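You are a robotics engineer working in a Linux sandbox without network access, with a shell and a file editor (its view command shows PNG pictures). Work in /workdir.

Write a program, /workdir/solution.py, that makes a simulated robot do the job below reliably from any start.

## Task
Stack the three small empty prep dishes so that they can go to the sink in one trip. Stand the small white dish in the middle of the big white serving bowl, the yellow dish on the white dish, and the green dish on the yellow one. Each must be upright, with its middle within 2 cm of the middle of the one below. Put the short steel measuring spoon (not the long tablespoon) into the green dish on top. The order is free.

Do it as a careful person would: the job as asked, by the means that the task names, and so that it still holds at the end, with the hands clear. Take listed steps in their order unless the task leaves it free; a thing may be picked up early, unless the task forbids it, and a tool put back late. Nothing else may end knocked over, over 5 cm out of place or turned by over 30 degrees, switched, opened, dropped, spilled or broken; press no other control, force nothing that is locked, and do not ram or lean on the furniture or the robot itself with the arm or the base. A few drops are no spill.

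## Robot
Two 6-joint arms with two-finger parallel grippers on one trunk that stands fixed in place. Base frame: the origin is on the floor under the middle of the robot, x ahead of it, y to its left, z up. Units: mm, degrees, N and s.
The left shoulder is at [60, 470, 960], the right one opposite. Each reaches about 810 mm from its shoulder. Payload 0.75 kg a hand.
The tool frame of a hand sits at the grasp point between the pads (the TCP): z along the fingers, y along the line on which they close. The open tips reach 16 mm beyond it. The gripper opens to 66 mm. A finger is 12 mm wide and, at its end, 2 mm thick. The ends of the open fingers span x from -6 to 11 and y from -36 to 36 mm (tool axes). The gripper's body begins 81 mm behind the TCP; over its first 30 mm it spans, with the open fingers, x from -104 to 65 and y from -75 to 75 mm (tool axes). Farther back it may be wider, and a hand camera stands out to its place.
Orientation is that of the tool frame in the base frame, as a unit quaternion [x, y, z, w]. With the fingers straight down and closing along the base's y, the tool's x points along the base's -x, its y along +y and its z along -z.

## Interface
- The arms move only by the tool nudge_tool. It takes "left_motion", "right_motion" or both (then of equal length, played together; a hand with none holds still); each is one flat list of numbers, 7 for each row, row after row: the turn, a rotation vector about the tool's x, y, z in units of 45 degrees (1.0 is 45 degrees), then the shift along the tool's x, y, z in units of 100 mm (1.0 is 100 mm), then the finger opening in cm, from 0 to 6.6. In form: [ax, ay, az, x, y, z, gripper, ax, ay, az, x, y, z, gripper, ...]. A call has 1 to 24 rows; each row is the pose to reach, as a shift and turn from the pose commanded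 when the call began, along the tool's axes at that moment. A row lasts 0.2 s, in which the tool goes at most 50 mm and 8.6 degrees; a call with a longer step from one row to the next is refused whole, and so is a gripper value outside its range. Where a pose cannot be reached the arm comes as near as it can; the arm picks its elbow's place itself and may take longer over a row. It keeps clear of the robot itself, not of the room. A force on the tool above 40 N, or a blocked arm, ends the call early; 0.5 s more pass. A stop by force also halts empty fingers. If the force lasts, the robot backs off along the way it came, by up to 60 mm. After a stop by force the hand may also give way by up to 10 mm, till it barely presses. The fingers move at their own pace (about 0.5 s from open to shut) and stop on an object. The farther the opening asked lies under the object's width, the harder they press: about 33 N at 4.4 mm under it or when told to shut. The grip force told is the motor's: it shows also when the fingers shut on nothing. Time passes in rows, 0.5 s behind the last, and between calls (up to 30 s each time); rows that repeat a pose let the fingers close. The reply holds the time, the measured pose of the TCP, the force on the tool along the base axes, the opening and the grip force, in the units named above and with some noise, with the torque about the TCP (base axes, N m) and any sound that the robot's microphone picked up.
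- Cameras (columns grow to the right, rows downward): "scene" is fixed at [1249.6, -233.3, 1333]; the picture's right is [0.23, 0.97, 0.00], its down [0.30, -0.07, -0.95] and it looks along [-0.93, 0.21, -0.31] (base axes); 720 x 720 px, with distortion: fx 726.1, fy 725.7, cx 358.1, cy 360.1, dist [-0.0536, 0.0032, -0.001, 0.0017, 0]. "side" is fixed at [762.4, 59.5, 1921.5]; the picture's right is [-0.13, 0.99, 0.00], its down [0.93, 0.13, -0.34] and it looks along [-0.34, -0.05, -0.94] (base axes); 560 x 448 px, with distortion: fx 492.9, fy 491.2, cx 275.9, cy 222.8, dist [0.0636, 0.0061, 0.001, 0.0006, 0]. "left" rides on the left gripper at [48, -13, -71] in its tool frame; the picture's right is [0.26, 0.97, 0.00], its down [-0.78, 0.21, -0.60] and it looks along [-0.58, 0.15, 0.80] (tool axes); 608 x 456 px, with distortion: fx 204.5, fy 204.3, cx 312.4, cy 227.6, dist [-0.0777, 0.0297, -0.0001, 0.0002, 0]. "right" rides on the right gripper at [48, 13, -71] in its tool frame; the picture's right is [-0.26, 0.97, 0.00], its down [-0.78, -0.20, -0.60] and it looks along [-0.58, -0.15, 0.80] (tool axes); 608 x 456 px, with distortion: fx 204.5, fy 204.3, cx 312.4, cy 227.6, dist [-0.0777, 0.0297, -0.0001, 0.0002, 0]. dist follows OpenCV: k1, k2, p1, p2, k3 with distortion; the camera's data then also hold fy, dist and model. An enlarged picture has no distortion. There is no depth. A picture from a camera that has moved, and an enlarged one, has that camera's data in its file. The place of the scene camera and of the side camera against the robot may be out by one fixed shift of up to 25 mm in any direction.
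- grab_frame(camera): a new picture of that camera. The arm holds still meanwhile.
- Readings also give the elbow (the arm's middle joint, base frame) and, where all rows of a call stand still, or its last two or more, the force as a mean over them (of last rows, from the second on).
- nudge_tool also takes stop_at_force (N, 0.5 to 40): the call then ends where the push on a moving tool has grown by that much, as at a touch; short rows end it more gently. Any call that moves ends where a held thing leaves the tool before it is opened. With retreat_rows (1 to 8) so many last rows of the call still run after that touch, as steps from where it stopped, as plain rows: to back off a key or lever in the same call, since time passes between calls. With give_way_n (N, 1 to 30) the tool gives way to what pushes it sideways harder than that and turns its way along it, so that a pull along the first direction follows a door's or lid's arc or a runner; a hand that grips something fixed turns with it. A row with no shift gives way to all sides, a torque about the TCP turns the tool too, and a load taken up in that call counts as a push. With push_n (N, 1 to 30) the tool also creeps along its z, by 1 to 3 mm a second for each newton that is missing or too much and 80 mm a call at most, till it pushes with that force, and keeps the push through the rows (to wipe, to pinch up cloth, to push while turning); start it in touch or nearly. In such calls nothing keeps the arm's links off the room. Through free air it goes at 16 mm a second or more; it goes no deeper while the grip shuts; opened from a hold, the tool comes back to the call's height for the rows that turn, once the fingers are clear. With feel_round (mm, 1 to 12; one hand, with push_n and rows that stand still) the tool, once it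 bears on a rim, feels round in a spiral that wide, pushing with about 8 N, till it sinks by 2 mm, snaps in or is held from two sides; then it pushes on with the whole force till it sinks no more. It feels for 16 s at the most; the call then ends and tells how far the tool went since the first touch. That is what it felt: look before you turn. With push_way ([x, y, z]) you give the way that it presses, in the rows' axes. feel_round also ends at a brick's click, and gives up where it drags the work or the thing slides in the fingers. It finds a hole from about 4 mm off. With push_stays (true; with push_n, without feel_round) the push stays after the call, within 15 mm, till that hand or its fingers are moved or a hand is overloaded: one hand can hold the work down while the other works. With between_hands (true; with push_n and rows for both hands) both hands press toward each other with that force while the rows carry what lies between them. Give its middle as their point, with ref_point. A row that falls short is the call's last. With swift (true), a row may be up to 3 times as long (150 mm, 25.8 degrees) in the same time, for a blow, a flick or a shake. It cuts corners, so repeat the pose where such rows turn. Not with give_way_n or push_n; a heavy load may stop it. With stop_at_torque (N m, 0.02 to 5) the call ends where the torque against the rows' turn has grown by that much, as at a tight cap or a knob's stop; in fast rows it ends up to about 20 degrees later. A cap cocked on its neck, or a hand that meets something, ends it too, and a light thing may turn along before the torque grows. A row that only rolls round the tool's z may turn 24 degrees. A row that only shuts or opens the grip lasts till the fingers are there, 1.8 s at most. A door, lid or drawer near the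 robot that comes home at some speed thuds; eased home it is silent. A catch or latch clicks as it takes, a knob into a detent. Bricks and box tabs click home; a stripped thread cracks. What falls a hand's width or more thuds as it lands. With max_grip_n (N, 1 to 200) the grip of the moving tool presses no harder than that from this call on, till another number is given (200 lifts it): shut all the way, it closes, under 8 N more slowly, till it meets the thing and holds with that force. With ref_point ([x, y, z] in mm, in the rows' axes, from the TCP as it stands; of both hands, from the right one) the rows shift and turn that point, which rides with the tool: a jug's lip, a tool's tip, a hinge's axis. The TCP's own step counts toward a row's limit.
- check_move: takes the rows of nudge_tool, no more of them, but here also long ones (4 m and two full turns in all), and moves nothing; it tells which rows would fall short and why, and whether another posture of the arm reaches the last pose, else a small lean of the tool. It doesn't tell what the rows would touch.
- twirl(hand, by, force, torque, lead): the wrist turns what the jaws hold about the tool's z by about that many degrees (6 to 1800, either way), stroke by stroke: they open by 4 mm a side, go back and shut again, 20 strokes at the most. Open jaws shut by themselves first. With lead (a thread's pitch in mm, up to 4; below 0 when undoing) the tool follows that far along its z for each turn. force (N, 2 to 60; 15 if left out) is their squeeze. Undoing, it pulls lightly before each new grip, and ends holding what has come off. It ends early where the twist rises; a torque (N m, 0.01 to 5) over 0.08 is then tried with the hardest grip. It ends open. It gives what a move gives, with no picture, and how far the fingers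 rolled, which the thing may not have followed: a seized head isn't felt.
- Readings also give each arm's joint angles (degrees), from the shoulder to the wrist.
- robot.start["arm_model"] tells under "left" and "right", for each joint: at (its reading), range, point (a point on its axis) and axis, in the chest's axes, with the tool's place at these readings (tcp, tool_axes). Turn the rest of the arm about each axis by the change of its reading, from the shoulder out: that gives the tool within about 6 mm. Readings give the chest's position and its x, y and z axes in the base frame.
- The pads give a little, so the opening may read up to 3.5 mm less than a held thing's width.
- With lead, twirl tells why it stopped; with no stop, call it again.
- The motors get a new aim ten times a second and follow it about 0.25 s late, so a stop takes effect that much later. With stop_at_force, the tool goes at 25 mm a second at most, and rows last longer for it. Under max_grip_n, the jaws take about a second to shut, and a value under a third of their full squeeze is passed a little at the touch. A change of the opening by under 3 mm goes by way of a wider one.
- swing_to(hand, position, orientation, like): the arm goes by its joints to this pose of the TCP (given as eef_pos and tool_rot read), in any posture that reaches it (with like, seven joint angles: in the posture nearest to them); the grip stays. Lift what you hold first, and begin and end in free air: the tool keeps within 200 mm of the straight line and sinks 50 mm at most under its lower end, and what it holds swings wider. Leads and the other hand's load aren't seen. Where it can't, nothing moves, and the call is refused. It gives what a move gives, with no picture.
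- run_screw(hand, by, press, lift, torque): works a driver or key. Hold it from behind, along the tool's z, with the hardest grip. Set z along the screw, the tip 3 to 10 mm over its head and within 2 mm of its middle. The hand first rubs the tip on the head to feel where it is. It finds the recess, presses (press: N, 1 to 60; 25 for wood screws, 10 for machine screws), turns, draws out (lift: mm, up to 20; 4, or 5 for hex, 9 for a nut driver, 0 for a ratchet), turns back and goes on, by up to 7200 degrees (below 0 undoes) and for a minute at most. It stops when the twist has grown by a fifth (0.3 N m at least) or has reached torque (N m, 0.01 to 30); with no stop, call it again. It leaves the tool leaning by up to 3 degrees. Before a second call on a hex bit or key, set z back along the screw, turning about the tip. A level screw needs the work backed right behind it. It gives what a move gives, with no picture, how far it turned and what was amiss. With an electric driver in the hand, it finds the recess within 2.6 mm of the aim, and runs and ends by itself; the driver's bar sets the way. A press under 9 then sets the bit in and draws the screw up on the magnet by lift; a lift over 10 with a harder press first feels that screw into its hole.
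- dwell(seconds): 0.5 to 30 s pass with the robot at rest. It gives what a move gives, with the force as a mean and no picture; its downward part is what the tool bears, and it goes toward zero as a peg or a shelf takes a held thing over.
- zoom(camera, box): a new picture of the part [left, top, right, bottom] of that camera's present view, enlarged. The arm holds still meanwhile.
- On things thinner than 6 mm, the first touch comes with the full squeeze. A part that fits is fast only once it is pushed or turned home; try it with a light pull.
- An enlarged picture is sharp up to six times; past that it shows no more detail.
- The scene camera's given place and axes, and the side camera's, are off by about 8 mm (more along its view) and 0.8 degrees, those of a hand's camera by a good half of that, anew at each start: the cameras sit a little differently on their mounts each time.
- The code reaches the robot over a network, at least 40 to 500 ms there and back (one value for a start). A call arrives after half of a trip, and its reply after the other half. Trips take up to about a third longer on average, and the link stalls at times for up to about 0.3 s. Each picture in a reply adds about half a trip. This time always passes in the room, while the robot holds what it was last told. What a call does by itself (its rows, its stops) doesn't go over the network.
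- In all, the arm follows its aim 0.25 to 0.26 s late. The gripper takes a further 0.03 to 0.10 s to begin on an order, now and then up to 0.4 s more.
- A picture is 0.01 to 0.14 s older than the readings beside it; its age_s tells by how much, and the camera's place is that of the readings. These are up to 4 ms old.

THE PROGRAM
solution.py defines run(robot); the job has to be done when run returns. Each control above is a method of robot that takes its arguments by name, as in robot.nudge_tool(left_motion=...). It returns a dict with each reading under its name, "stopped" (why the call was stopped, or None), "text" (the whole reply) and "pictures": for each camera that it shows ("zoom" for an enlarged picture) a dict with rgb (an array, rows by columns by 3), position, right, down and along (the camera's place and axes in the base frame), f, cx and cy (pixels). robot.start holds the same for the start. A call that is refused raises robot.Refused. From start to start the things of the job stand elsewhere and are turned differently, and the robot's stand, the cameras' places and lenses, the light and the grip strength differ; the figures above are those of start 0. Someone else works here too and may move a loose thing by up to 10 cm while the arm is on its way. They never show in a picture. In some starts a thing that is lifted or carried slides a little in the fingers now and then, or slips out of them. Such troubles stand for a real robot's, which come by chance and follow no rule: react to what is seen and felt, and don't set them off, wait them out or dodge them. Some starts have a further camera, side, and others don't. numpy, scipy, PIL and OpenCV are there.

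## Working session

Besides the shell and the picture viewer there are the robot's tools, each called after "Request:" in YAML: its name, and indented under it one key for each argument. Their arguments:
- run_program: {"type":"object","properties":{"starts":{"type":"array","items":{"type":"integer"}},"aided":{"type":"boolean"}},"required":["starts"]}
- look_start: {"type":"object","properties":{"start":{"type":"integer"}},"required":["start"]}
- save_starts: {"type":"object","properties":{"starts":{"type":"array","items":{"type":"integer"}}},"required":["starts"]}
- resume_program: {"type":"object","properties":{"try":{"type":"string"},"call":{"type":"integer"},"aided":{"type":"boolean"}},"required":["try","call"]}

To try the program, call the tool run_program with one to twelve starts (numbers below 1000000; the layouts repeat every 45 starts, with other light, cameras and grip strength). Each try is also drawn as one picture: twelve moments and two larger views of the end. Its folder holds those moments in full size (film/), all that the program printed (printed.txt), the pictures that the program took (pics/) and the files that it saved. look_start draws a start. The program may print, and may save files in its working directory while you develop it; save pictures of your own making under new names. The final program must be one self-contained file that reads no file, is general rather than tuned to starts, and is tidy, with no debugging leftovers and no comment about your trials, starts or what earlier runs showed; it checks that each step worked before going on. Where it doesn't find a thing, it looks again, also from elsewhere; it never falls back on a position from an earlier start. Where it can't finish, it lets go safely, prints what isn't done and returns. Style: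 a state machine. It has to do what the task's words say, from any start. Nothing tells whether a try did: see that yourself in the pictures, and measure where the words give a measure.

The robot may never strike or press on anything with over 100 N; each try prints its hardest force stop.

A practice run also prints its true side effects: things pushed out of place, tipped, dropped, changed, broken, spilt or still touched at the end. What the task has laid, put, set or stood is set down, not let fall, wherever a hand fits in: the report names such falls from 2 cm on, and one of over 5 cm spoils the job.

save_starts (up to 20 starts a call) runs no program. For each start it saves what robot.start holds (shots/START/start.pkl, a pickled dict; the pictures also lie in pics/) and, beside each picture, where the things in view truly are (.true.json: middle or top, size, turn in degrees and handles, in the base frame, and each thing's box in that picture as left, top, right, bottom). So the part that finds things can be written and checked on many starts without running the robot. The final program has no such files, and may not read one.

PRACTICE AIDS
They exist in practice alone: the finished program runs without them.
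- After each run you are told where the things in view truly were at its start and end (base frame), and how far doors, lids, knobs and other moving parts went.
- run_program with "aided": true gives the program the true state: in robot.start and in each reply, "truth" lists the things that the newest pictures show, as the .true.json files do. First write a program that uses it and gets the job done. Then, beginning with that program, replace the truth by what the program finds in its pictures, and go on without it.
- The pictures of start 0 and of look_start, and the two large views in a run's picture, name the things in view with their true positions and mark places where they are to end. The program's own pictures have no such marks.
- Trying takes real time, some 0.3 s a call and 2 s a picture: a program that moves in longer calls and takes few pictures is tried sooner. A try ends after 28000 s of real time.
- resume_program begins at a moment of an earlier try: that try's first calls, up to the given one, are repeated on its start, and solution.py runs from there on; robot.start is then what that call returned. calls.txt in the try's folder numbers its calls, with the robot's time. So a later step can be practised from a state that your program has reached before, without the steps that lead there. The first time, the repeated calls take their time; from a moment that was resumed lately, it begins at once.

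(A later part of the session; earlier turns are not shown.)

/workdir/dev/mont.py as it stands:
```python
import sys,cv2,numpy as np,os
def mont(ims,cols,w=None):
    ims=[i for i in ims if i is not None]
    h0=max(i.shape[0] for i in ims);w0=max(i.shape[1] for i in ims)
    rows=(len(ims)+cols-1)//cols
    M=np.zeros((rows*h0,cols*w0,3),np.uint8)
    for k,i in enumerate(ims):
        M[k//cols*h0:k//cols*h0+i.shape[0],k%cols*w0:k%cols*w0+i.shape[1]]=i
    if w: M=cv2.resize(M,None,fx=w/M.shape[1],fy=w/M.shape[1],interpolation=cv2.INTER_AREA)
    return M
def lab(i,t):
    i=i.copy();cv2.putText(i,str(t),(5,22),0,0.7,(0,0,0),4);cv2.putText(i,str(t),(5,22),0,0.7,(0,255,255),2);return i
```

View /tmp/m1.jpg

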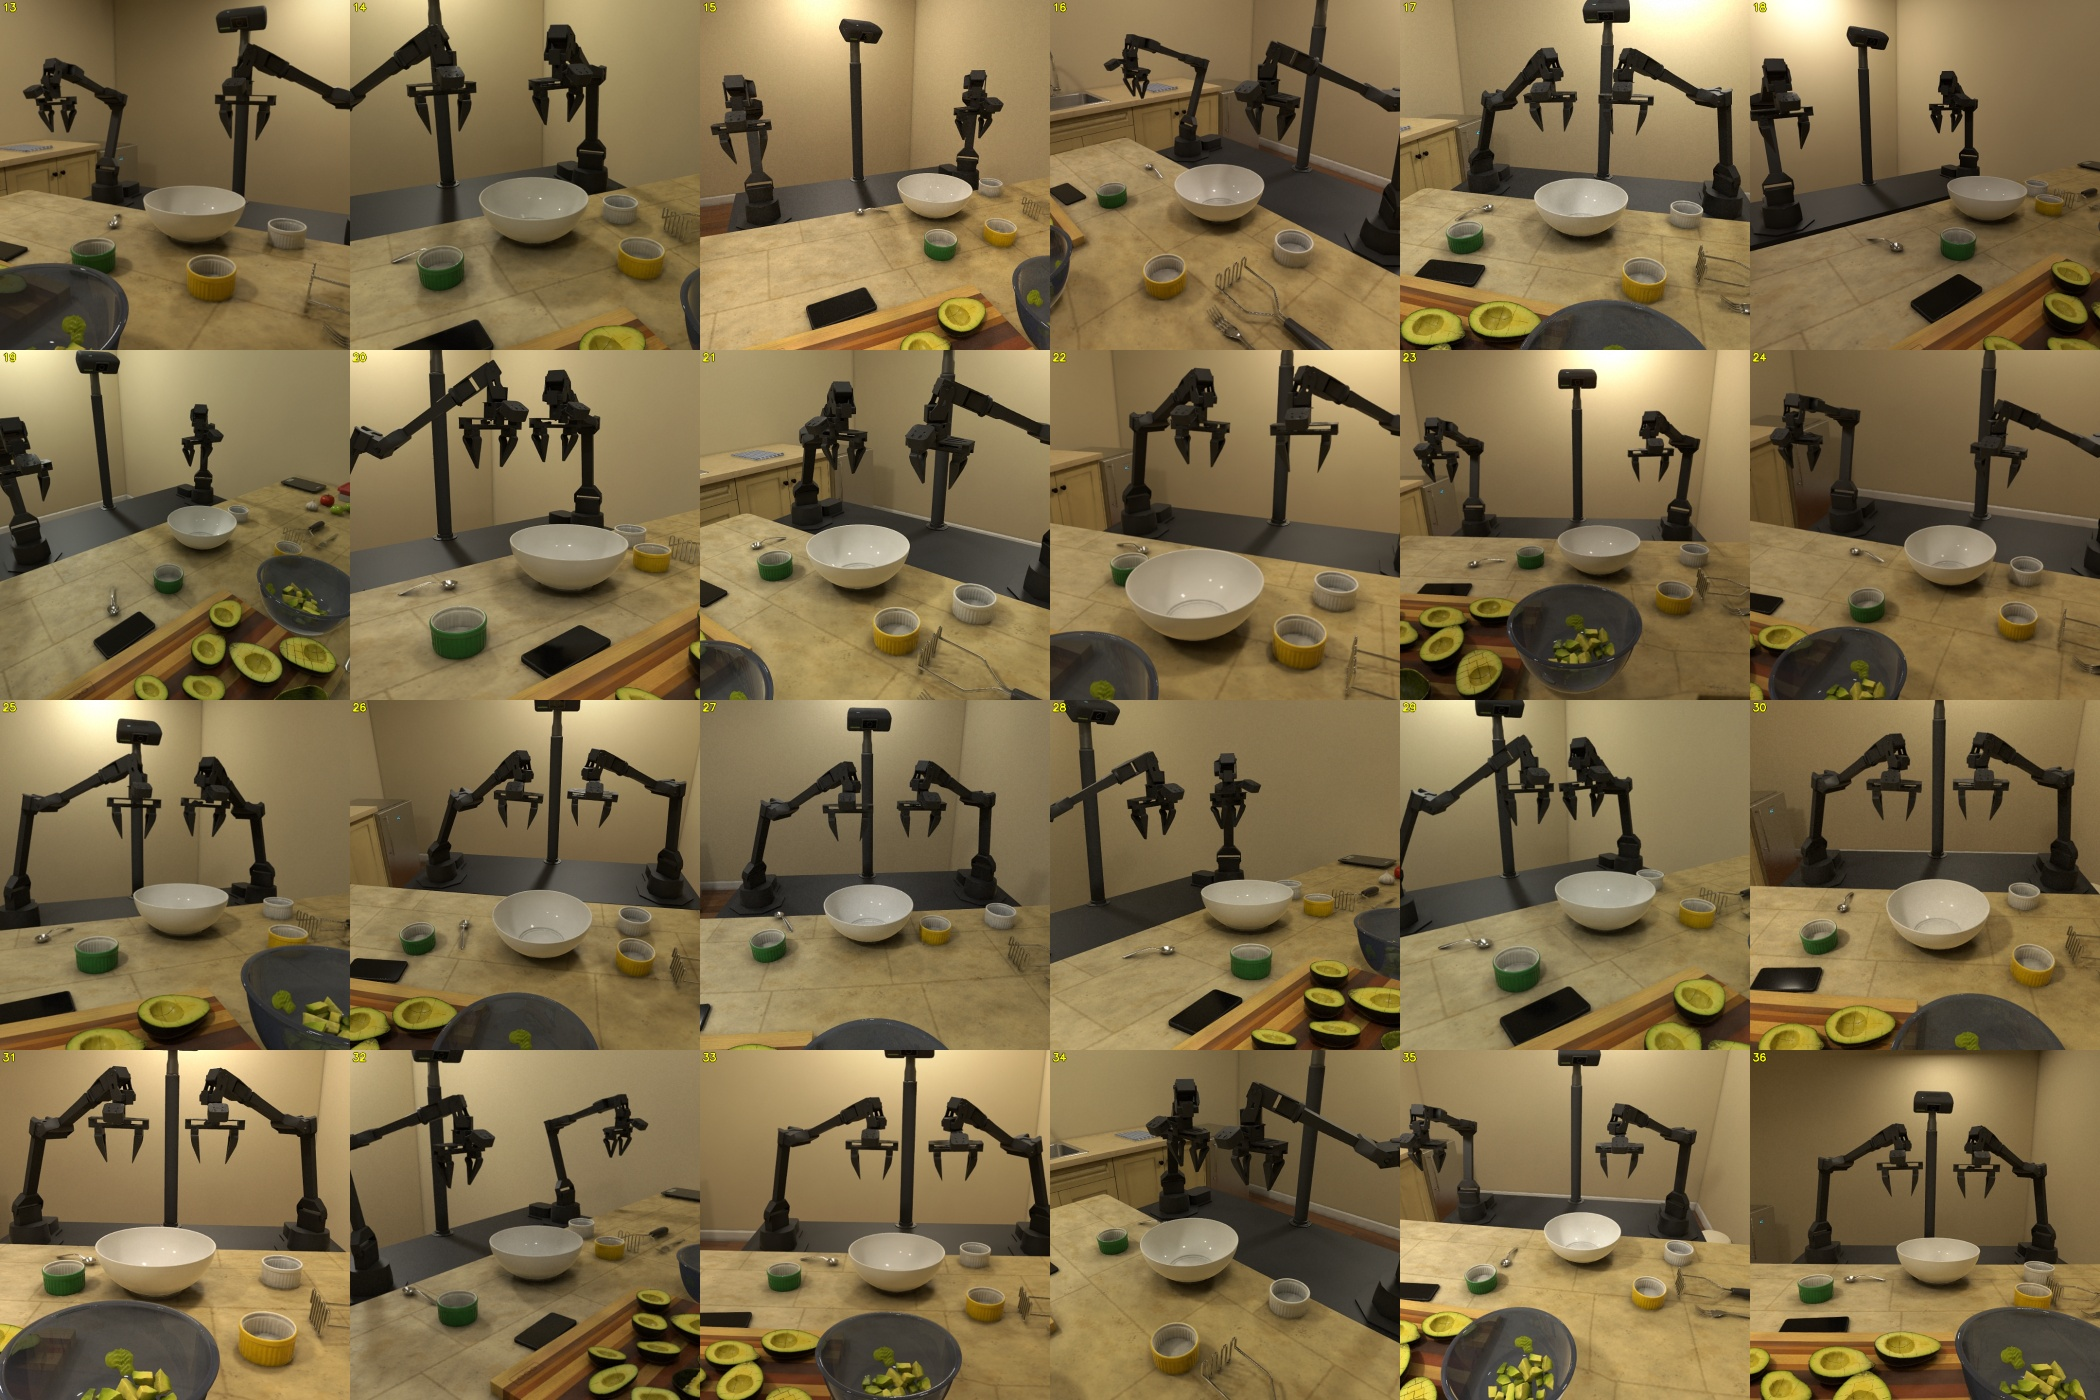

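View /tmp/m2.jpg

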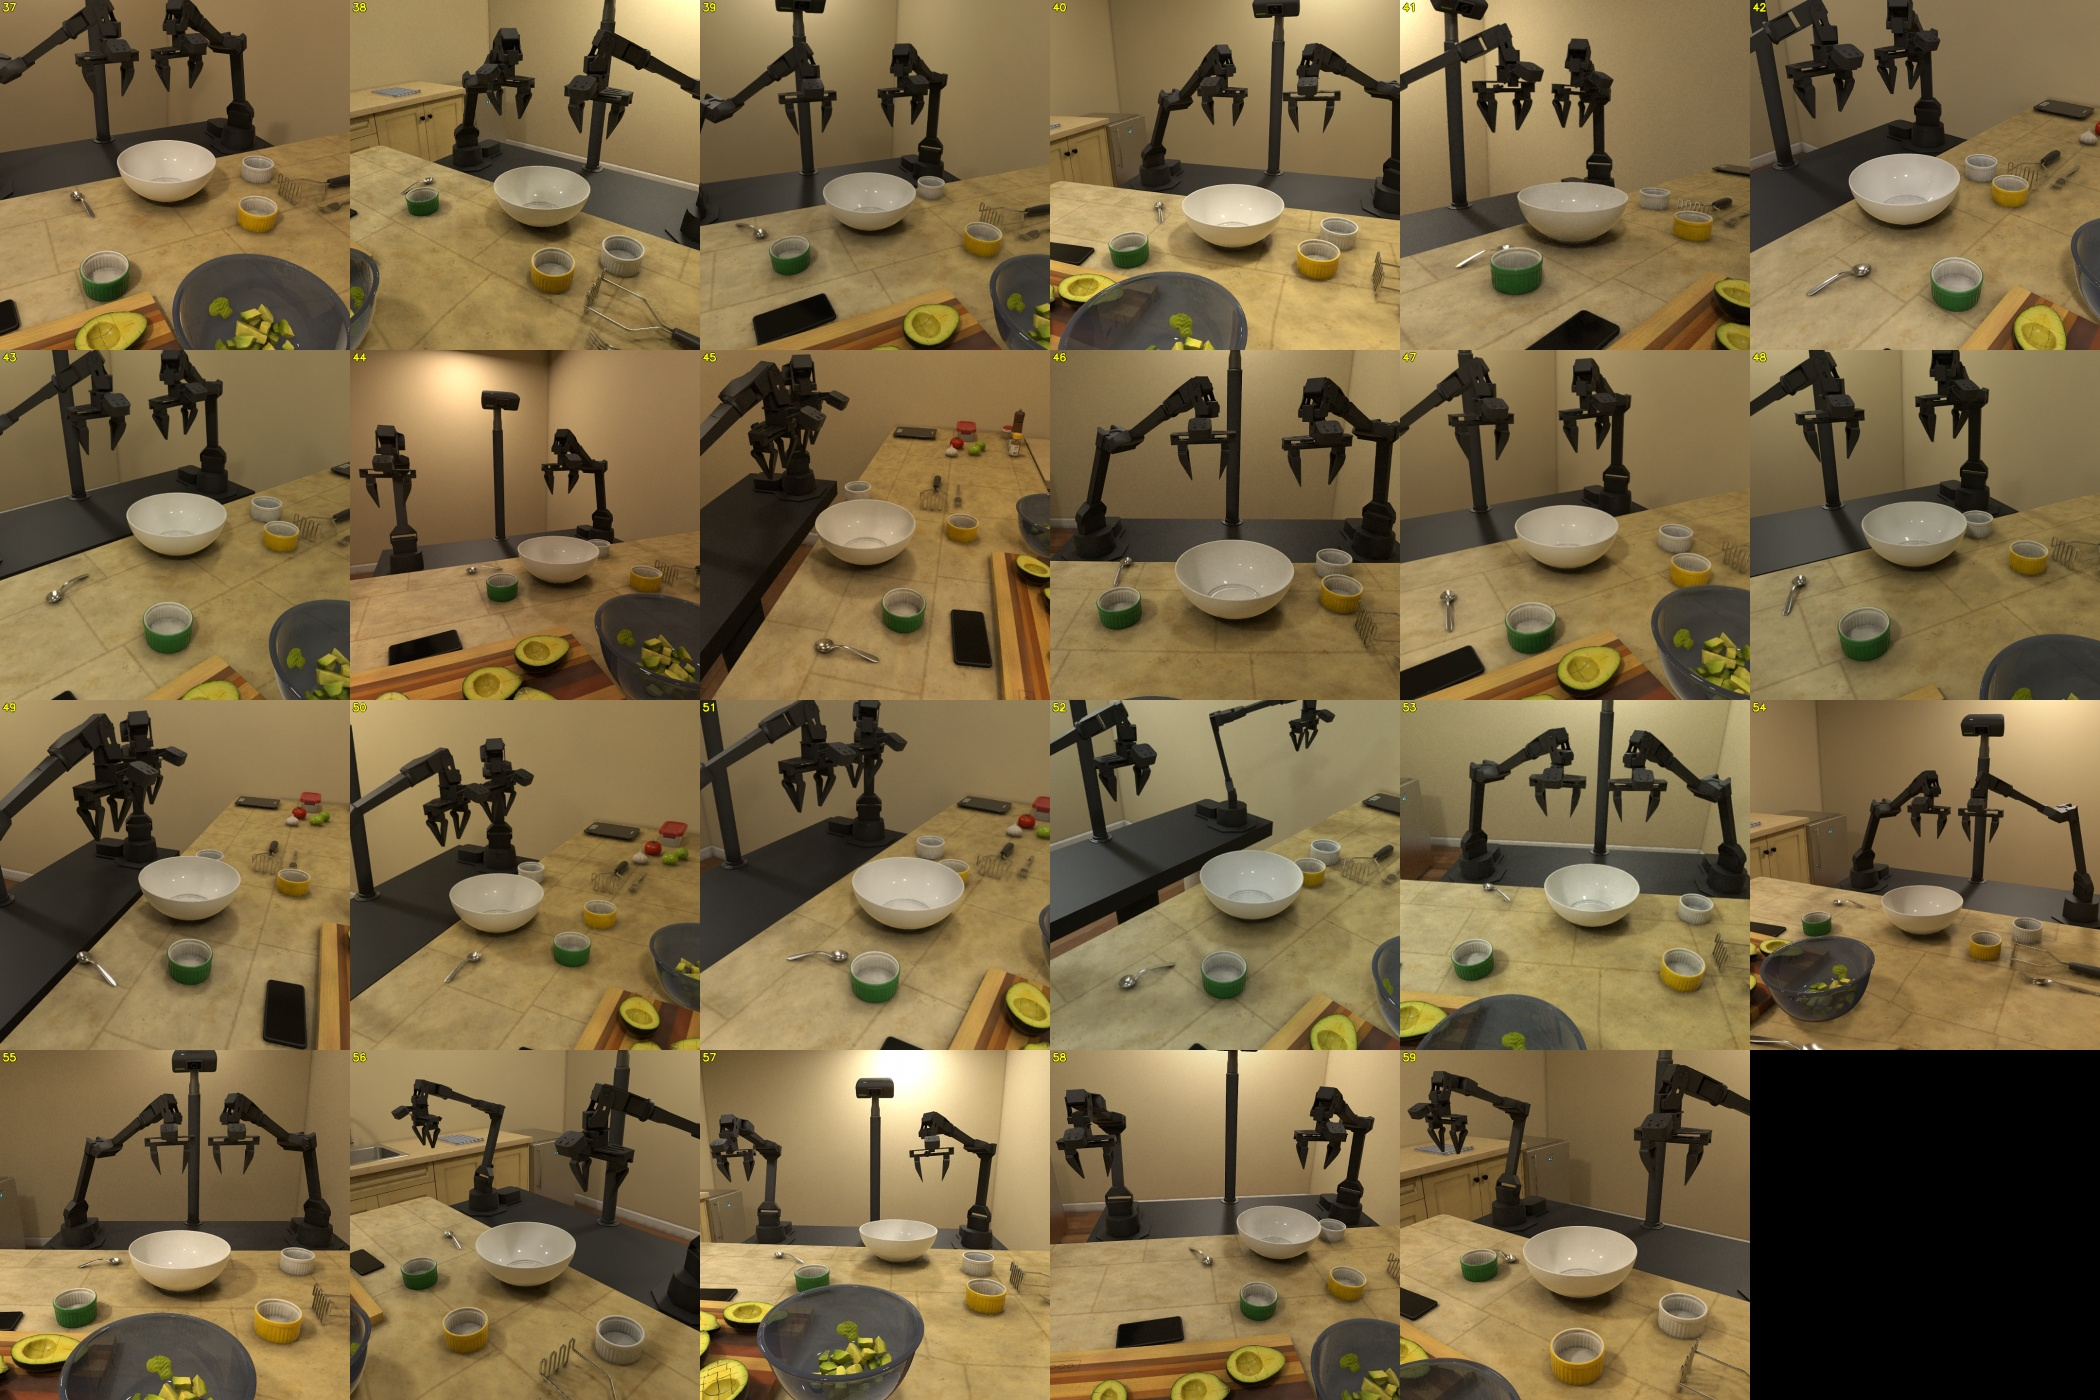

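```bash
cd /workdir; cat > solution.py <<'E'
import numpy as np, pickle
from scipy.spatial.transform import Rotation as Rot
LOG=[]
def pose(r,h):
    return np.array(r[h+'_eef_pos'],float), Rot.from_quat(r[h+'_tool_rot']).as_matrix()
def run(robot):
    st={'r':robot.start}
    def log(tag,r):
        LOG.append((tag,r)); return r
    log('start',robot.start)
    def move(h,p,R,g,tag=''):
        p0,R0=pose(st['r'],h)
        d=R0.T@(np.array(p)-p0); w=Rot.from_matrix(R0.T@R).as_rotvec(degrees=True)
        n=int(max(np.linalg.norm(d)/35,np.linalg.norm(w)/7))+1
        rows=[]
        for i in range(1,n+1): rows+=list(w*i/n/45)+list(d*i/n/100)+[g]
        r=robot.nudge_tool(**{h+'_motion':[float(x) for x in rows]}); st['r']=r
        log(tag,r)
        p1,R1=pose(r,h)
        print(tag,'err',(p1-p).round(1),Rot.from_matrix(R1@R.T).as_rotvec(degrees=True).round(1),r[h+'_contact_force'],r['time_s'],list(r['pictures']))
        return r
    T={t['name']:t for t in robot.start['truth'] if 'centre' in t} if isinstance(robot.start['truth'],list) else None
    print(robot.start['truth'])
    def zoom(cam,box,tag):
        r=robot.zoom(camera=cam,box=box); log(tag,r); return r
    r=zoom('scene',[160,480,280,600],'zg'); print(r['text']); print({k:v for k,v in r['pictures']['zoom'].items() if k!='rgb'},r['pictures']['zoom']['rgb'].shape)
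    zoom('scene',[545,495,665,615],'zy')
    zoom('scene',[55,465,175,585],'zs')
    zoom('scene',[230,140,370,280],'zhand')
    zoom('scene',[370,140,510,280],'zhand')
    D=np.diag([-1.,1,-1])
    r=move('left',[340,261,1100],D,6.6,'l1'); print(r['text'])
    move('left',[340,261,1100],D,6.6,'l2')
    move('left',[354,261,1010],D,6.6,'l3')
    move('left',[354,261,1010],D,3.0,'l4')
    r=zoom('left',[200,80,500,305],'zl'); print({k:v for k,v in r['pictures']['zoom'].items() if k!='rgb'},r['pictures']['zoom']['rgb'].shape)
    move('right',[480,-345,1050],D,6.6,'r1')
    move('right',[480,-345,980],D,6.6,'r2')
    zoom('scene',[0,250,260,600],'zhand')
    R=Rot.from_euler('z',-70,degrees=True).as_matrix()@D
    move('right',[480,-345,1050],R,6.6,'r3')
    zoom('scene',[0,200,300,500],'zhand')
    r=robot.grab_frame(camera='right'); print(r['text']); log('grab',r)
    r=robot.check_move(left_motion=[0,0,0,-5,0,0,3.0]); print(r)
    pickle.dump(LOG,open('log.pkl','wb'))
E
```

```text
(no output)
```

Request:
run_program:
  starts: [0]
  aided: true

```text
start 0: the program ran to its end; ended at 12 s after 17 calls; force stops 0; side effects: none; picture: runs/004_start0/film.png
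truly, at the start (base frame, mm): dish of diced onion middle [354.0, 303.0, 933.0], turned 103.0 degrees; serving bowl top [460.0, -18.0, 918.0], turned -90.0 degrees; dish of chopped cilantro middle [704.0, 138.0, 933.0], turned -153.0 degrees; dish of lime juice middle [592.0, -230.0, 933.0], turned -88.0 degrees; steel measuring spoon middle [504.0, -345.0, 919.0], turned 178.0 degrees; serving bowl middle [460.0, -18.0, 960.0], turned -90.0 degrees
truly, at the end (base frame, mm): dish of diced onion middle [354.0, 303.0, 933.0], turned 103.0 degrees; serving bowl top [460.0, -18.0, 918.0], turned -90.0 degrees; dish of chopped cilantro middle [704.0, 138.0, 933.0], turned -153.0 degrees; dish of lime juice middle [592.0, -230.0, 933.0], turned -88.0 degrees; steel measuring spoon middle [504.0, -345.0, 919.0], turned 178.0 degrees; fourth worktop cupboard drawer middle [535.0, -370.0, 761.0], slid to 0.0 (shut 0.0, open 340.0); black phone middle [728.0, -254.0, 914.0], turned -85.0 degrees; potato masher middle [610.0, 402.0, 940.0], turned -90.0 degrees; serving bowl middle [460.0, -18.0, 960.0], turned -90.0 degrees; third worktop cupboard drawer middle [535.0, 110.0, 761.0], slid to 0.0 (shut 0.0, open 340.0); fork middle [690.0, 402.0, 921.0], turned -90.0 degrees; scored avocado cube middle [881.0, -312.0, 952.0], turned -177.0 degrees; scored avocado cube middle [880.0, -291.0, 948.0], turned -177.0 degrees; small avocado half middle [900.0, -300.0, 950.0], turned -177.0 degrees; second worktop cupboard drawer middle [535.0, 585.0, 761.0], slid to 0.0 (shut 0.0, open 340.0)
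truly, parts that move: third worktop cupboard drawer slides from 0 (shut) to 340 (open) mm: 0 at the start, 0 to 0 on the way, 0 at the end; second worktop cupboard drawer slides from 0 (shut) to 340 (open) mm: 0 at the start, 0 to 0 on the way, 0 at the end; fourth worktop cupboard drawer slides from 0 (shut) to 340 (open) mm: 0 at the start, 0 to 0 on the way, 0 at the end
hed; short by 284.0 mm and 0.0 degrees; no clear posture reaches the last pose from here)', 'truth': [{'name': 'dish of diced onion', 'centre': [354.0, 303.0, 933.0], 'size': [90.0, 88.0, 46.0], 'yaw': 103.0, 'tilt': 0, 'foot_top_z': [910.0, 956.0]}, {'name': 'serving bowl', 'top': [460.0, -18.0, 918.0], 'size': [88.0, 88.0], 'yaw': -90.0}, {'name': 'dish of chopped cilantro', 'centre': [704.0, 138.0, 933.0], 'size': [90.0, 88.0, 46.0], 'yaw': -153.0, 'tilt': 0, 'foot_top_z': [910.0, 956.0]}, {'name': 'dish of lime juice', 'centre': [592.0, -230.0, 933.0], 'size': [90.0, 88.0, 46.0], 'yaw': -88.0, 'tilt': 0, 'foot_top_z': [910.0, 956.0]}, {'name': 'steel measuring spoon', 'centre': [504.0, -345.0, 919.0], 'size': [125.0, 30.0, 19.0], 'yaw': 178.0, 'tilt': 0, 'foot_top_z': [910.0, 929.0]}, {'name': 'fourth worktop cupboard drawer', 'centre': [535.0, -370.0, 761.0], 'handles': [[323.0, -370.0, 785.0]], 'moves': 'slides', 'axis': [-1.0, 0.0, 0.0], 'now': 0.0, 'shut_open': [0.0, 340.0]}, {'name': 'black phone', 'centre': [728.0, -254.0, 914.0], 'size': [140.0, 68.0, 9.0], 'yaw': -85.0, 'tilt': 0, 'foot_top_z': [910.0, 919.0]}, {'name': 'potato masher', 'centre': [610.0, 402.0, 940.0], 'size': [257.0, 90.0, 60.0], 'yaw': -90.0, 'tilt': 0, 'foot_top_z': [910.0, 970.0], 'handles': [[610.0, 478.0, 924.0]]}, {'name': 'serving bowl', 'centre': [460.0, -18.0, 960.0], 'size': [250.0, 246.0, 100.0], 'yaw': -90.0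, 'tilt': 0, 'foot_top_z': [910.0, 1010.0]}, {'name': 'third worktop cupboard drawer', 'centre': [535.0, 110.0, 761.0], 'handles': [[323.0, 110.0, 785.0]], 'moves': 'slides', 'axis': [-1.0, 0.0, 0.0], 'now': 0.0, 'shut_open': [0.0, 340.0]}, {'name': 'fork', 'centre': [690.0, 402.0, 921.0], 'size': [195.0, 25.0, 22.0], 'yaw': -90.0, 'tilt': 0, 'foot_top_z': [910.0, 932.0], 'handles': [[690.0, 429.0, 917.0]]}, {'name': 'scored avocado cube', 'centre': [881.0, -312.0, 952.0], 'size': [24.0, 23.0, 24.0], 'yaw': -177.0, 'tilt': 0, 'foot_top_z': [940.0, 964.0]}, {'name': 'scored avocado cube', 'centre': [880.0, -291.0, 948.0], 'size': [24.0, 27.0, 18.0], 'yaw': -177.0, 'tilt': 0, 'foot_top_z': [939.0, 957.0]}, {'name': 'small avocado half', 'centre': [900.0, -300.0, 950.0], 'size': [68.0, 54.0, 31.0], 'yaw': -177.0, 'tilt': 0, 'foot_top_z': [935.0, 966.0]}, {'name': 'second worktop cupboard drawer', 'centre': [535.0, 585.0, 761.0], 'handles': [[323.0, 585.0, 785.0]], 'moves': 'slides', 'axis': [-1.0, 0.0, 0.0], 'now': 0.0, 'shut_open': [0.0, 340.0]}], 'pictures': {}}
```

```bash
cd /workdir/runs/004_start0; ls . pics film; cut -c1-700 printed.txt | grep -v '^\[{' | head -70; cat calls.txt | cut -c1-150
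```

```text
.:
calls.txt
film
film.png
log.pkl
pics
printed.txt
solution.py

film:
00_0s.png
01_0s.png
02_0s.png
03_8s.png
04_8s.png
05_8s.png
06_8s.png
07_8s.png
08_8s.png
09_12s.png
10_12s.png
11_12s.png

pics:
000_left.json
000_left.png
000_right.json
000_right.png
000_scene.json
000_scene.png
000_side.json
000_side.png
001_zoom.json
001_zoom.png
002_zoom.json
002_zoom.png
003_zoom.json
003_zoom.png
004_zoom.json
004_zoom.png
005_zoom.json
005_zoom.png
010_zoom.json
010_zoom.png
014_zoom.json
014_zoom.png
016_zoom.json
016_zoom.png
017_right.json
017_right.png
5.87 times; it has an f, cx and cy of its own
{'position': array([1249.6, -233.3, 1333. ]), 'right': array([0.2257, 0.9742, 0.    ]), 'down': array([ 0.3048, -0.0706, -0.9498]), 'along': array([-0.9253,  0.2143, -0.3129]), 'f': 4263.9, 'cx': 1179.2, 'cy': -706.8, 'age_s': 0.042} (720, 720, 3)
l1 err [ 1.5 -1.6 -5.5] [0.5 0.9 0.1] [12.7, -9.3, 8.0] 2.2 []
time_s: 2.2
left_eef_pos: [341.5, 259.4, 1094.5]
left_tool_rot: [-0.001, 1.0, 0.004, -0.008]
left_contact_force: [12.7, -9.3, 8.0]
left_moment: [0.38, 0.26, 0.06]
left_opening: 66.0
left_finger_force: 0.0
left_joint angles: [36.7, -0.5, 0.0, 84.0, 0.3, 97.5, 36.7]
left_elbow: [106.1, 436.2, 1259.8]
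right_eef_pos: [273.5, -97.4, 1161.3]
right_tool_rot: [0.0, 1.0, -0.005, -0.002]
right_contact_force: [0.9, 2.2, 2.6]
right_moment: [0.08, 0.04, 0.01]
right_opening: 66.0
right_finger_force: 0.1
right_joint angles: [60.2, 22.6, 0.0, 38.1, -0.1, 120.0, 60.1]
right_elbow: [143.9, -322.1, 1214.0]
left joints allow a turn about the tool's z of: [210.0, -130.0]
chest position: [0.1, 0.1, 960.1]
chest axes: [[1.0, 0.0, 0.0], [0.0, 1.0, 0.0], [0.0, 0.0, 1.0]]
l2 err [ 0.   0.3 -1.9] [-0.1  0.3  0.1] [8.0, -5.8, 1.4] 3.0 []
l3 err [-2.4 -0.2 13.9] [-1.4 -1.5  0. ] [0.6, -2.0, 7.3] 4.1 []
l4 err [ 0.5 -0.1 -2. ] [-0.1 -0.2  0. ] [1.6, -1.9, 6.9] 4.9 []
{'position': array([ 306.3,  248. , 1078.7]), 'right': array([-0.2536,  0.9673, -0.0015]), 'down': array([0.7732, 0.2036, 0.6005]), 'along': array([ 0.5812,  0.1511, -0.7996]), 'f': 392.4, 'cx': 227.7, 'cy': 298.0, 'age_s': 0.032} (454, 608, 3)
r1 err [-2.5 -2.5  1.6] [0.6 0.5 0. ] [-11.7, -2.7, -2.1] 7.6 []
r2 err [2.8 0.4 5.6] [ 0.6 -0.8  0.1] [1.7, 0.1, 5.2] 8.7 []
r3 err [  0.5   1.7 -11.6] [-0.5  0.9 -0. ] [-10.4, -4.3, -7.2] 11.6 []
taken
{'stopped': None, 'text': 'left hand would fall short: row 1 (row 1: the arm is stretched; short by 284.0 mm and 0.0 degrees; no clear posture reaches the last pose from here)', 'left hand would fall short': 'row 1 (row 1: the arm is stretched; short by 284.0 mm and 0.0 degrees; no clear posture reaches the last pose from here)', 'truth': [{'name': 'dish of diced onion', 'centre': [354.0, 303.0, 933.0], 'size': [90.0, 88.0, 46.0], 'yaw': 103.0, 'tilt': 0, 'foot_top_z': [910.0, 956.0]}, {'name': 'serving bowl', 'top': [460.0, -18.0, 918.0], 'size': [88.0, 88.0], 'yaw': -90.0}, {'name': 'dish of chopped cilantro', 'centre': [704.0, 138.0, 933.0], 'size': [90.0, 88.0, 46.0], 'yaw': -153.0, 'til
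1 0.1 s zoom
2 0.2 s zoom
3 0.2 s zoom
4 0.3 s zoom
5 0.4 s zoom
6 2.2 s nudge_tool
7 3.0 s nudge_tool
8 4.1 s nudge_tool
9 4.9 s nudge_tool
10 4.9 s zoom
11 7.6 s nudge_tool
12 8.7 s nudge_tool
13 8.8 s zoom
14 11.6 s nudge_tool
15 11.6 s zoom
16 11.7 s grab_frame
17 11.8 s check_move
```

```bash
cd /workdir/runs/004_start0; python3 - <<'E'
import sys;sys.path.insert(0,'/workdir/dev')
from mont import *
cv2.imwrite('/tmp/m1.jpg',mont([cv2.imread(f'pics/{n}.png') for n in ['001_zoom','002_zoom','003_zoom','004_zoom','010_zoom','016_zoom']],3,2000))
cv2.imwrite('/tmp/m2.jpg',mont([cv2.imread(f'pics/{n}.png') for n in ['014_zoom','017_right']],2))
E
```

```text
(no output)
```

View /tmp/m1.jpg

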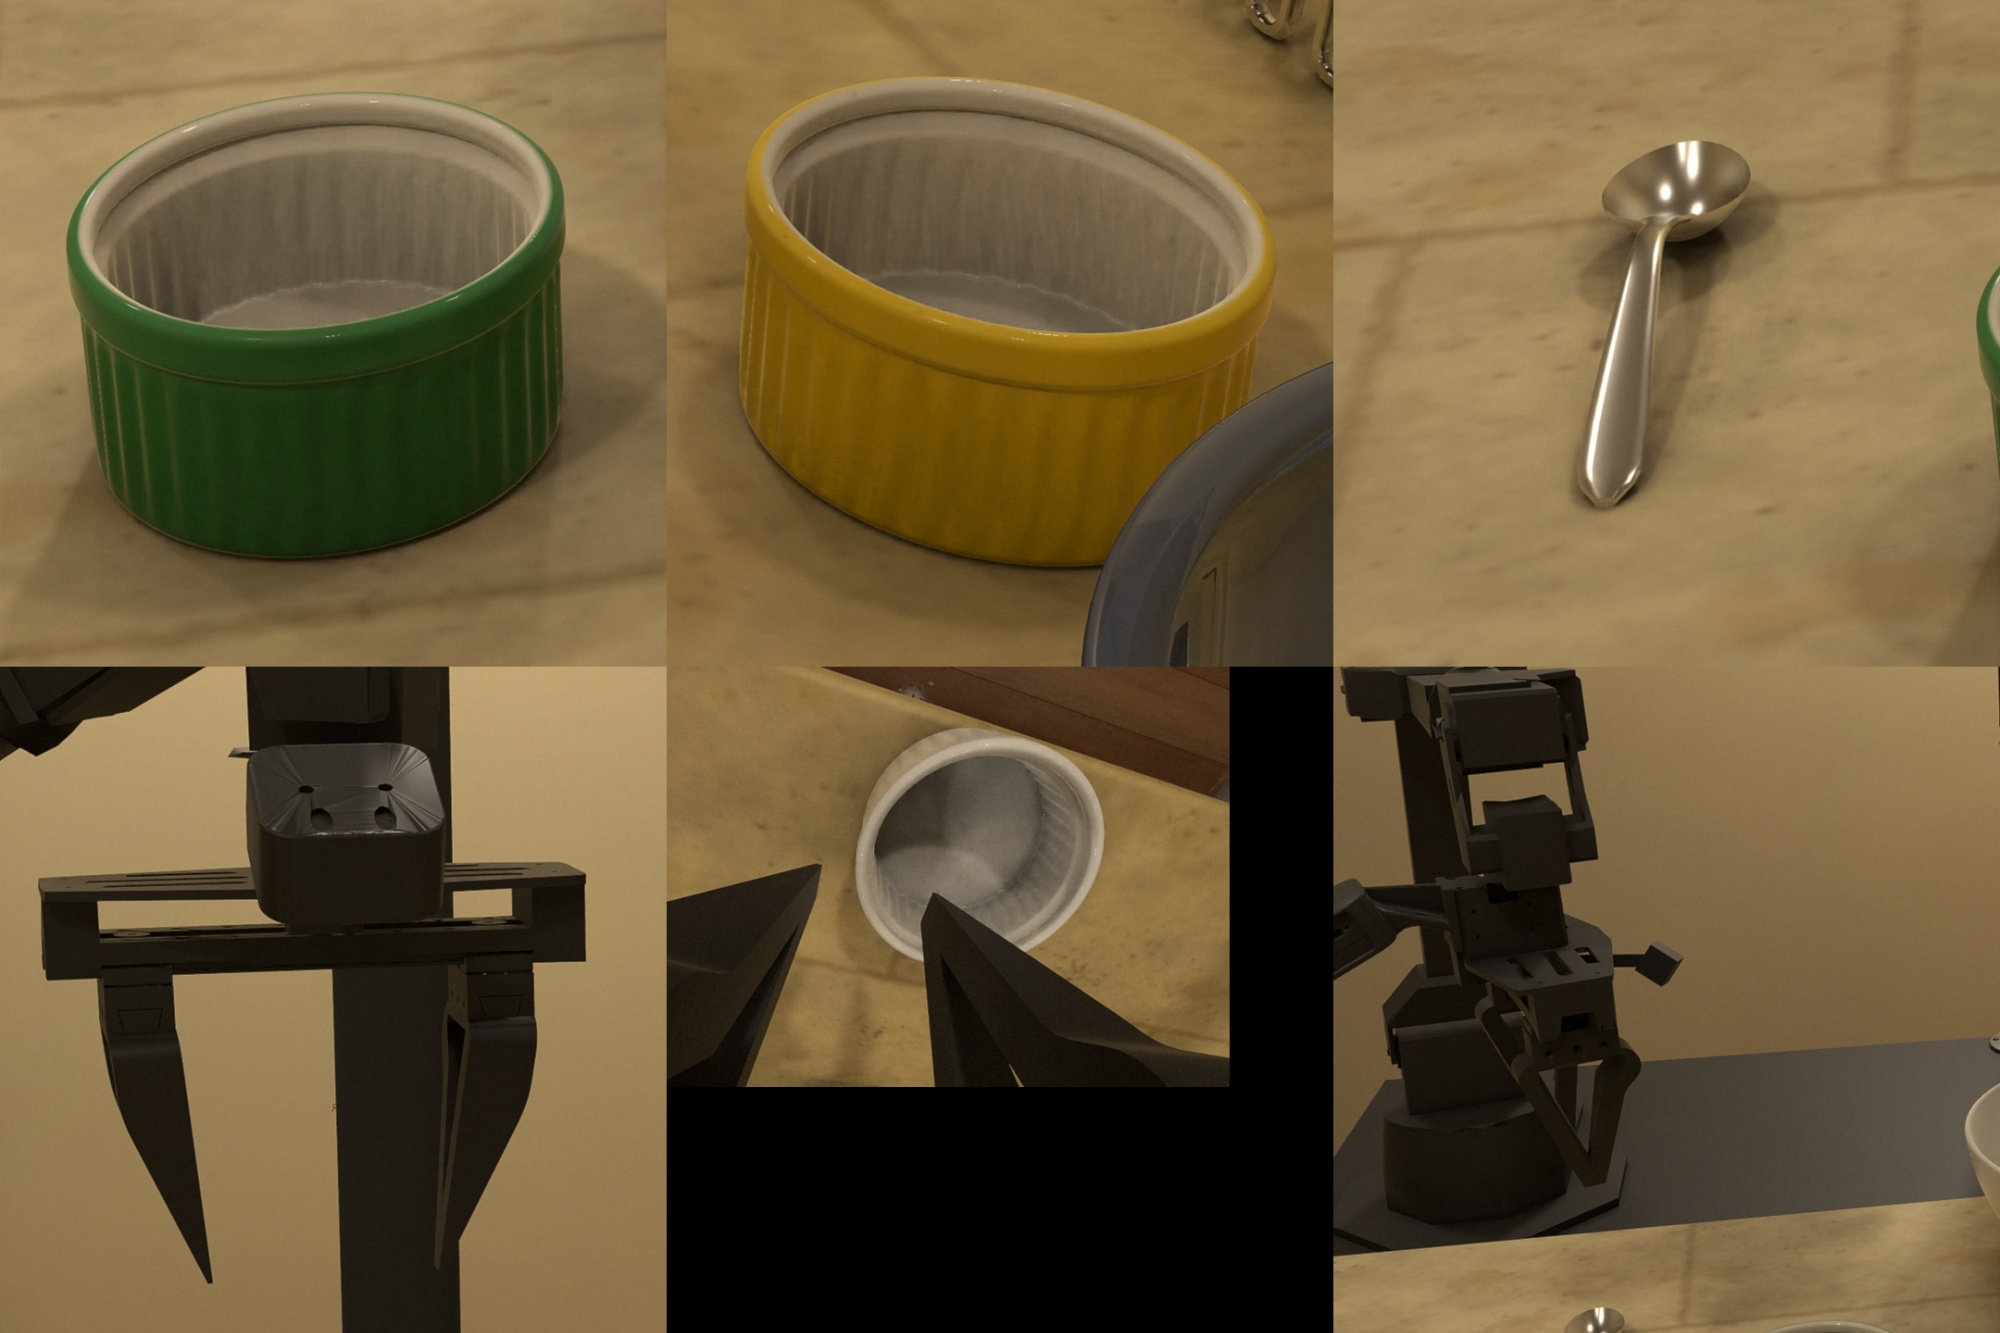

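View /tmp/m2.jpg

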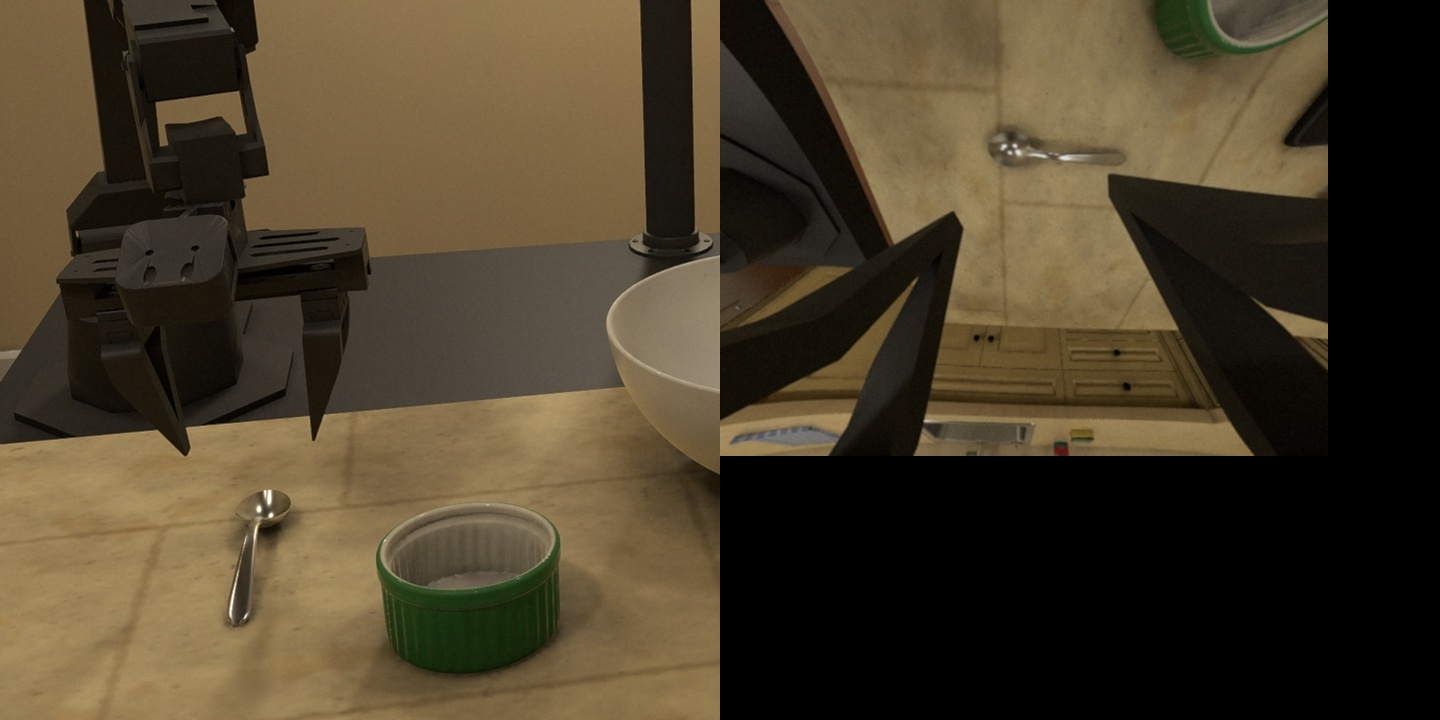

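```bash
cd /workdir; cat > dev/lay.py <<'E'
import json,glob,numpy as np
def layout(s):
    th={}
    for f in glob.glob(f'/workdir/shots/{s}/pics/*.true.json'):
        for t in json.load(open(f))['things']:
            if 'centre' in t: th[t['name']]=t
    return {k:th[n] for n,k in (('serving bowl','bowl'),('dish of diced onion','white'),('dish of chopped cilantro','yellow'),('dish of lime juice','green'),('steel measuring spoon','spoon'))}
if __name__=='__main__':
  for s in range(45):
    L=layout(s); d=lambda k,y:int(np.hypot(L[k]['centre'][0]-60,L[k]['centre'][1]-y))
    b=np.array(L['bowl']['centre'][:2])
    print(s,'bowl L/R',d('bowl',470),d('bowl',-470),'W',d('white',470),d('white',-470),'Y',d('yellow',470),d('yellow',-470),'G',d('green',470),d('green',-470),'s',d('spoon',-470),'| to bowl',[int(np.linalg.norm(np.array(L[k]['centre'][:2])-b)) for k in ('white','yellow','green','spoon')])
E
python3 dev/lay.py
```

```text
0 bowl L/R 630 603 W 338 827 Y 724 885 G 879 583 s 461 | to bowl [338, 289, 249, 329]
1 bowl L/R 623 603 W 335 762 Y 455 796 G 845 492 s 314 | to bowl [297, 240, 242, 314]
2 bowl L/R 562 648 W 467 936 Y 633 941 G 854 691 s 508 | to bowl [303, 297, 293, 318]
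3 bowl L/R 549 621 W 365 795 Y 553 893 G 857 649 s 431 | to bowl [224, 272, 309, 300]
4 bowl L/R 543 630 W 357 857 Y 624 942 G 761 527 s 349 | to bowl [270, 319, 227, 299]
5 bowl L/R 618 508 W 331 765 Y 675 778 G 805 650 s 391 | to bowl [324, 282, 245, 219]
6 bowl L/R 701 597 W 383 843 Y 563 789 G 921 529 s 403 | to bowl [385, 236, 237, 242]
7 bowl L/R 725 693 W 542 961 Y 622 868 G 983 697 s 553 | to bowl [359, 220, 266, 325]
8 bowl L/R 593 566 W 367 804 Y 620 860 G 930 604 s 303 | to bowl [290, 296, 338, 303]
9 bowl L/R 657 656 W 425 878 Y 593 872 G 970 623 s 420 | to bowl [321, 232, 325, 316]
10 bowl L/R 704 634 W 436 837 Y 746 910 G 971 664 s 416 | to bowl [333, 277, 268, 254]
11 bowl L/R 449 706 W 368 1012 Y 609 918 G 718 709 s 481 | to bowl [318, 262, 270, 303]
12 bowl L/R 502 687 W 460 935 Y 663 1019 G 820 690 s 463 | to bowl [251, 352, 318, 354]
13 bowl L/R 522 618 W 322 785 Y 602 843 G 772 702 s 437 | to bowl [225, 245, 269, 238]
14 bowl L/R 529 646 W 394 864 Y 625 883 G 767 530 s 440 | to bowl [242, 255, 251, 264]
15 bowl L/R 480 646 W 252 906 Y 589 848 G 696 696 s 437 | to bowl [309, 238, 230, 213]
16 bowl L/R 486 659 W 339 896 Y 641 926 G 821 610 s 381 | to bowl [261, 306, 335, 362]
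17 bowl L/R 562 610 W 289 823 Y 620 881 G 865 559 s 388 | to bowl [304, 277, 304, 330]
18 bowl L/R 638 717 W 466 977 Y 627 942 G 878 672 s 493 | to bowl [336, 231, 254, 362]
19 bowl L/R 606 660 W 408 869 Y 741 956 G 865 598 s 505 | to bowl [279, 307, 270, 413]
20 bowl L/R 651 613 W 365 844 Y 543 826 G 941 519 s 335 | to bowl [347, 237, 311, 299]
21 bowl L/R 525 640 W 329 884 Y 520 881 G 742 563 s 383 | to bowl [288, 241, 220, 359]
22 bowl L/R 700 717 W 418 807 Y 604 870 G 800 500 s 332 | to bowl [296, 196, 244, 398]
23 bowl L/R 567 740 W 380 978 Y 657 1008 G 713 566 s 492 | to bowl [319, 270, 220, 367]
24 bowl L/R 541 600 W 351 759 Y 541 874 G 801 661 s 384 | to bowl [212, 274, 271, 268]
25 bowl L/R 616 556 W 378 833 Y 637 831 G 886 519 s 308 | to bowl [330, 276, 271, 326]
26 bowl L/R 669 706 W 429 843 Y 585 910 G 944 584 s 566 | to bowl [278, 235, 324, 219]
27 bowl L/R 631 568 W 363 910 Y 523 739 G 897 478 s 345 | to bowl [411, 188, 278, 267]
28 bowl L/R 651 651 W 416 875 Y 602 885 G 933 676 s 426 | to bowl [321, 244, 282, 308]
29 bowl L/R 635 661 W 359 830 Y 620 898 G 913 590 s 408 | to bowl [309, 239, 294, 348]
30 bowl L/R 631 656 W 333 785 Y 613 894 G 890 528 s 357 | to bowl [306, 241, 294, 317]
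31 bowl L/R 657 657 W 452 852 Y 735 950 G 816 547 s 409 | to bowl [282, 293, 195, 256]
32 bowl L/R 771 491 W 415 708 Y 621 715 G 1049 433 s 293 | to bowl [379, 264, 299, 319]
33 bowl L/R 660 585 W 383 703 Y 627 831 G 918 442 s 337 | to bowl [279, 249, 295, 262]
34 bowl L/R 551 591 W 317 806 Y 588 871 G 819 469 s 300 | to bowl [275, 285, 277, 318]
35 bowl L/R 505 673 W 334 954 Y 566 951 G 842 632 s 525 | to bowl [320, 282, 338, 242]
36 bowl L/R 592 566 W 388 844 Y 585 855 G 938 479 s 425 | to bowl [315, 289, 352, 219]
37 bowl L/R 570 591 W 403 840 Y 635 829 G 920 653 s 415 | to bowl [276, 249, 354, 218]
38 bowl L/R 488 626 W 384 874 Y 542 847 G 817 519 s 399 | to bowl [253, 236, 332, 422]
39 bowl L/R 545 627 W 304 821 Y 602 926 G 795 537 s 346 | to bowl [274, 303, 256, 324]
40 bowl L/R 657 679 W 465 853 Y 598 886 G 910 691 s 469 | to bowl [261, 223, 256, 256]
41 bowl L/R 611 560 W 379 865 Y 614 846 G 845 487 s 392 | to bowl [354, 286, 238, 214]
42 bowl L/R 620 552 W 446 805 Y 588 818 G 877 660 s 449 | to bowl [282, 266, 277, 256]
43 bowl L/R 592 609 W 415 895 Y 577 881 G 909 681 s 419 | to bowl [324, 272, 321, 298]
44 bowl L/R 625 625 W 363 768 Y 612 887 G 803 531 s 386 | to bowl [275, 263, 197, 243]
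```

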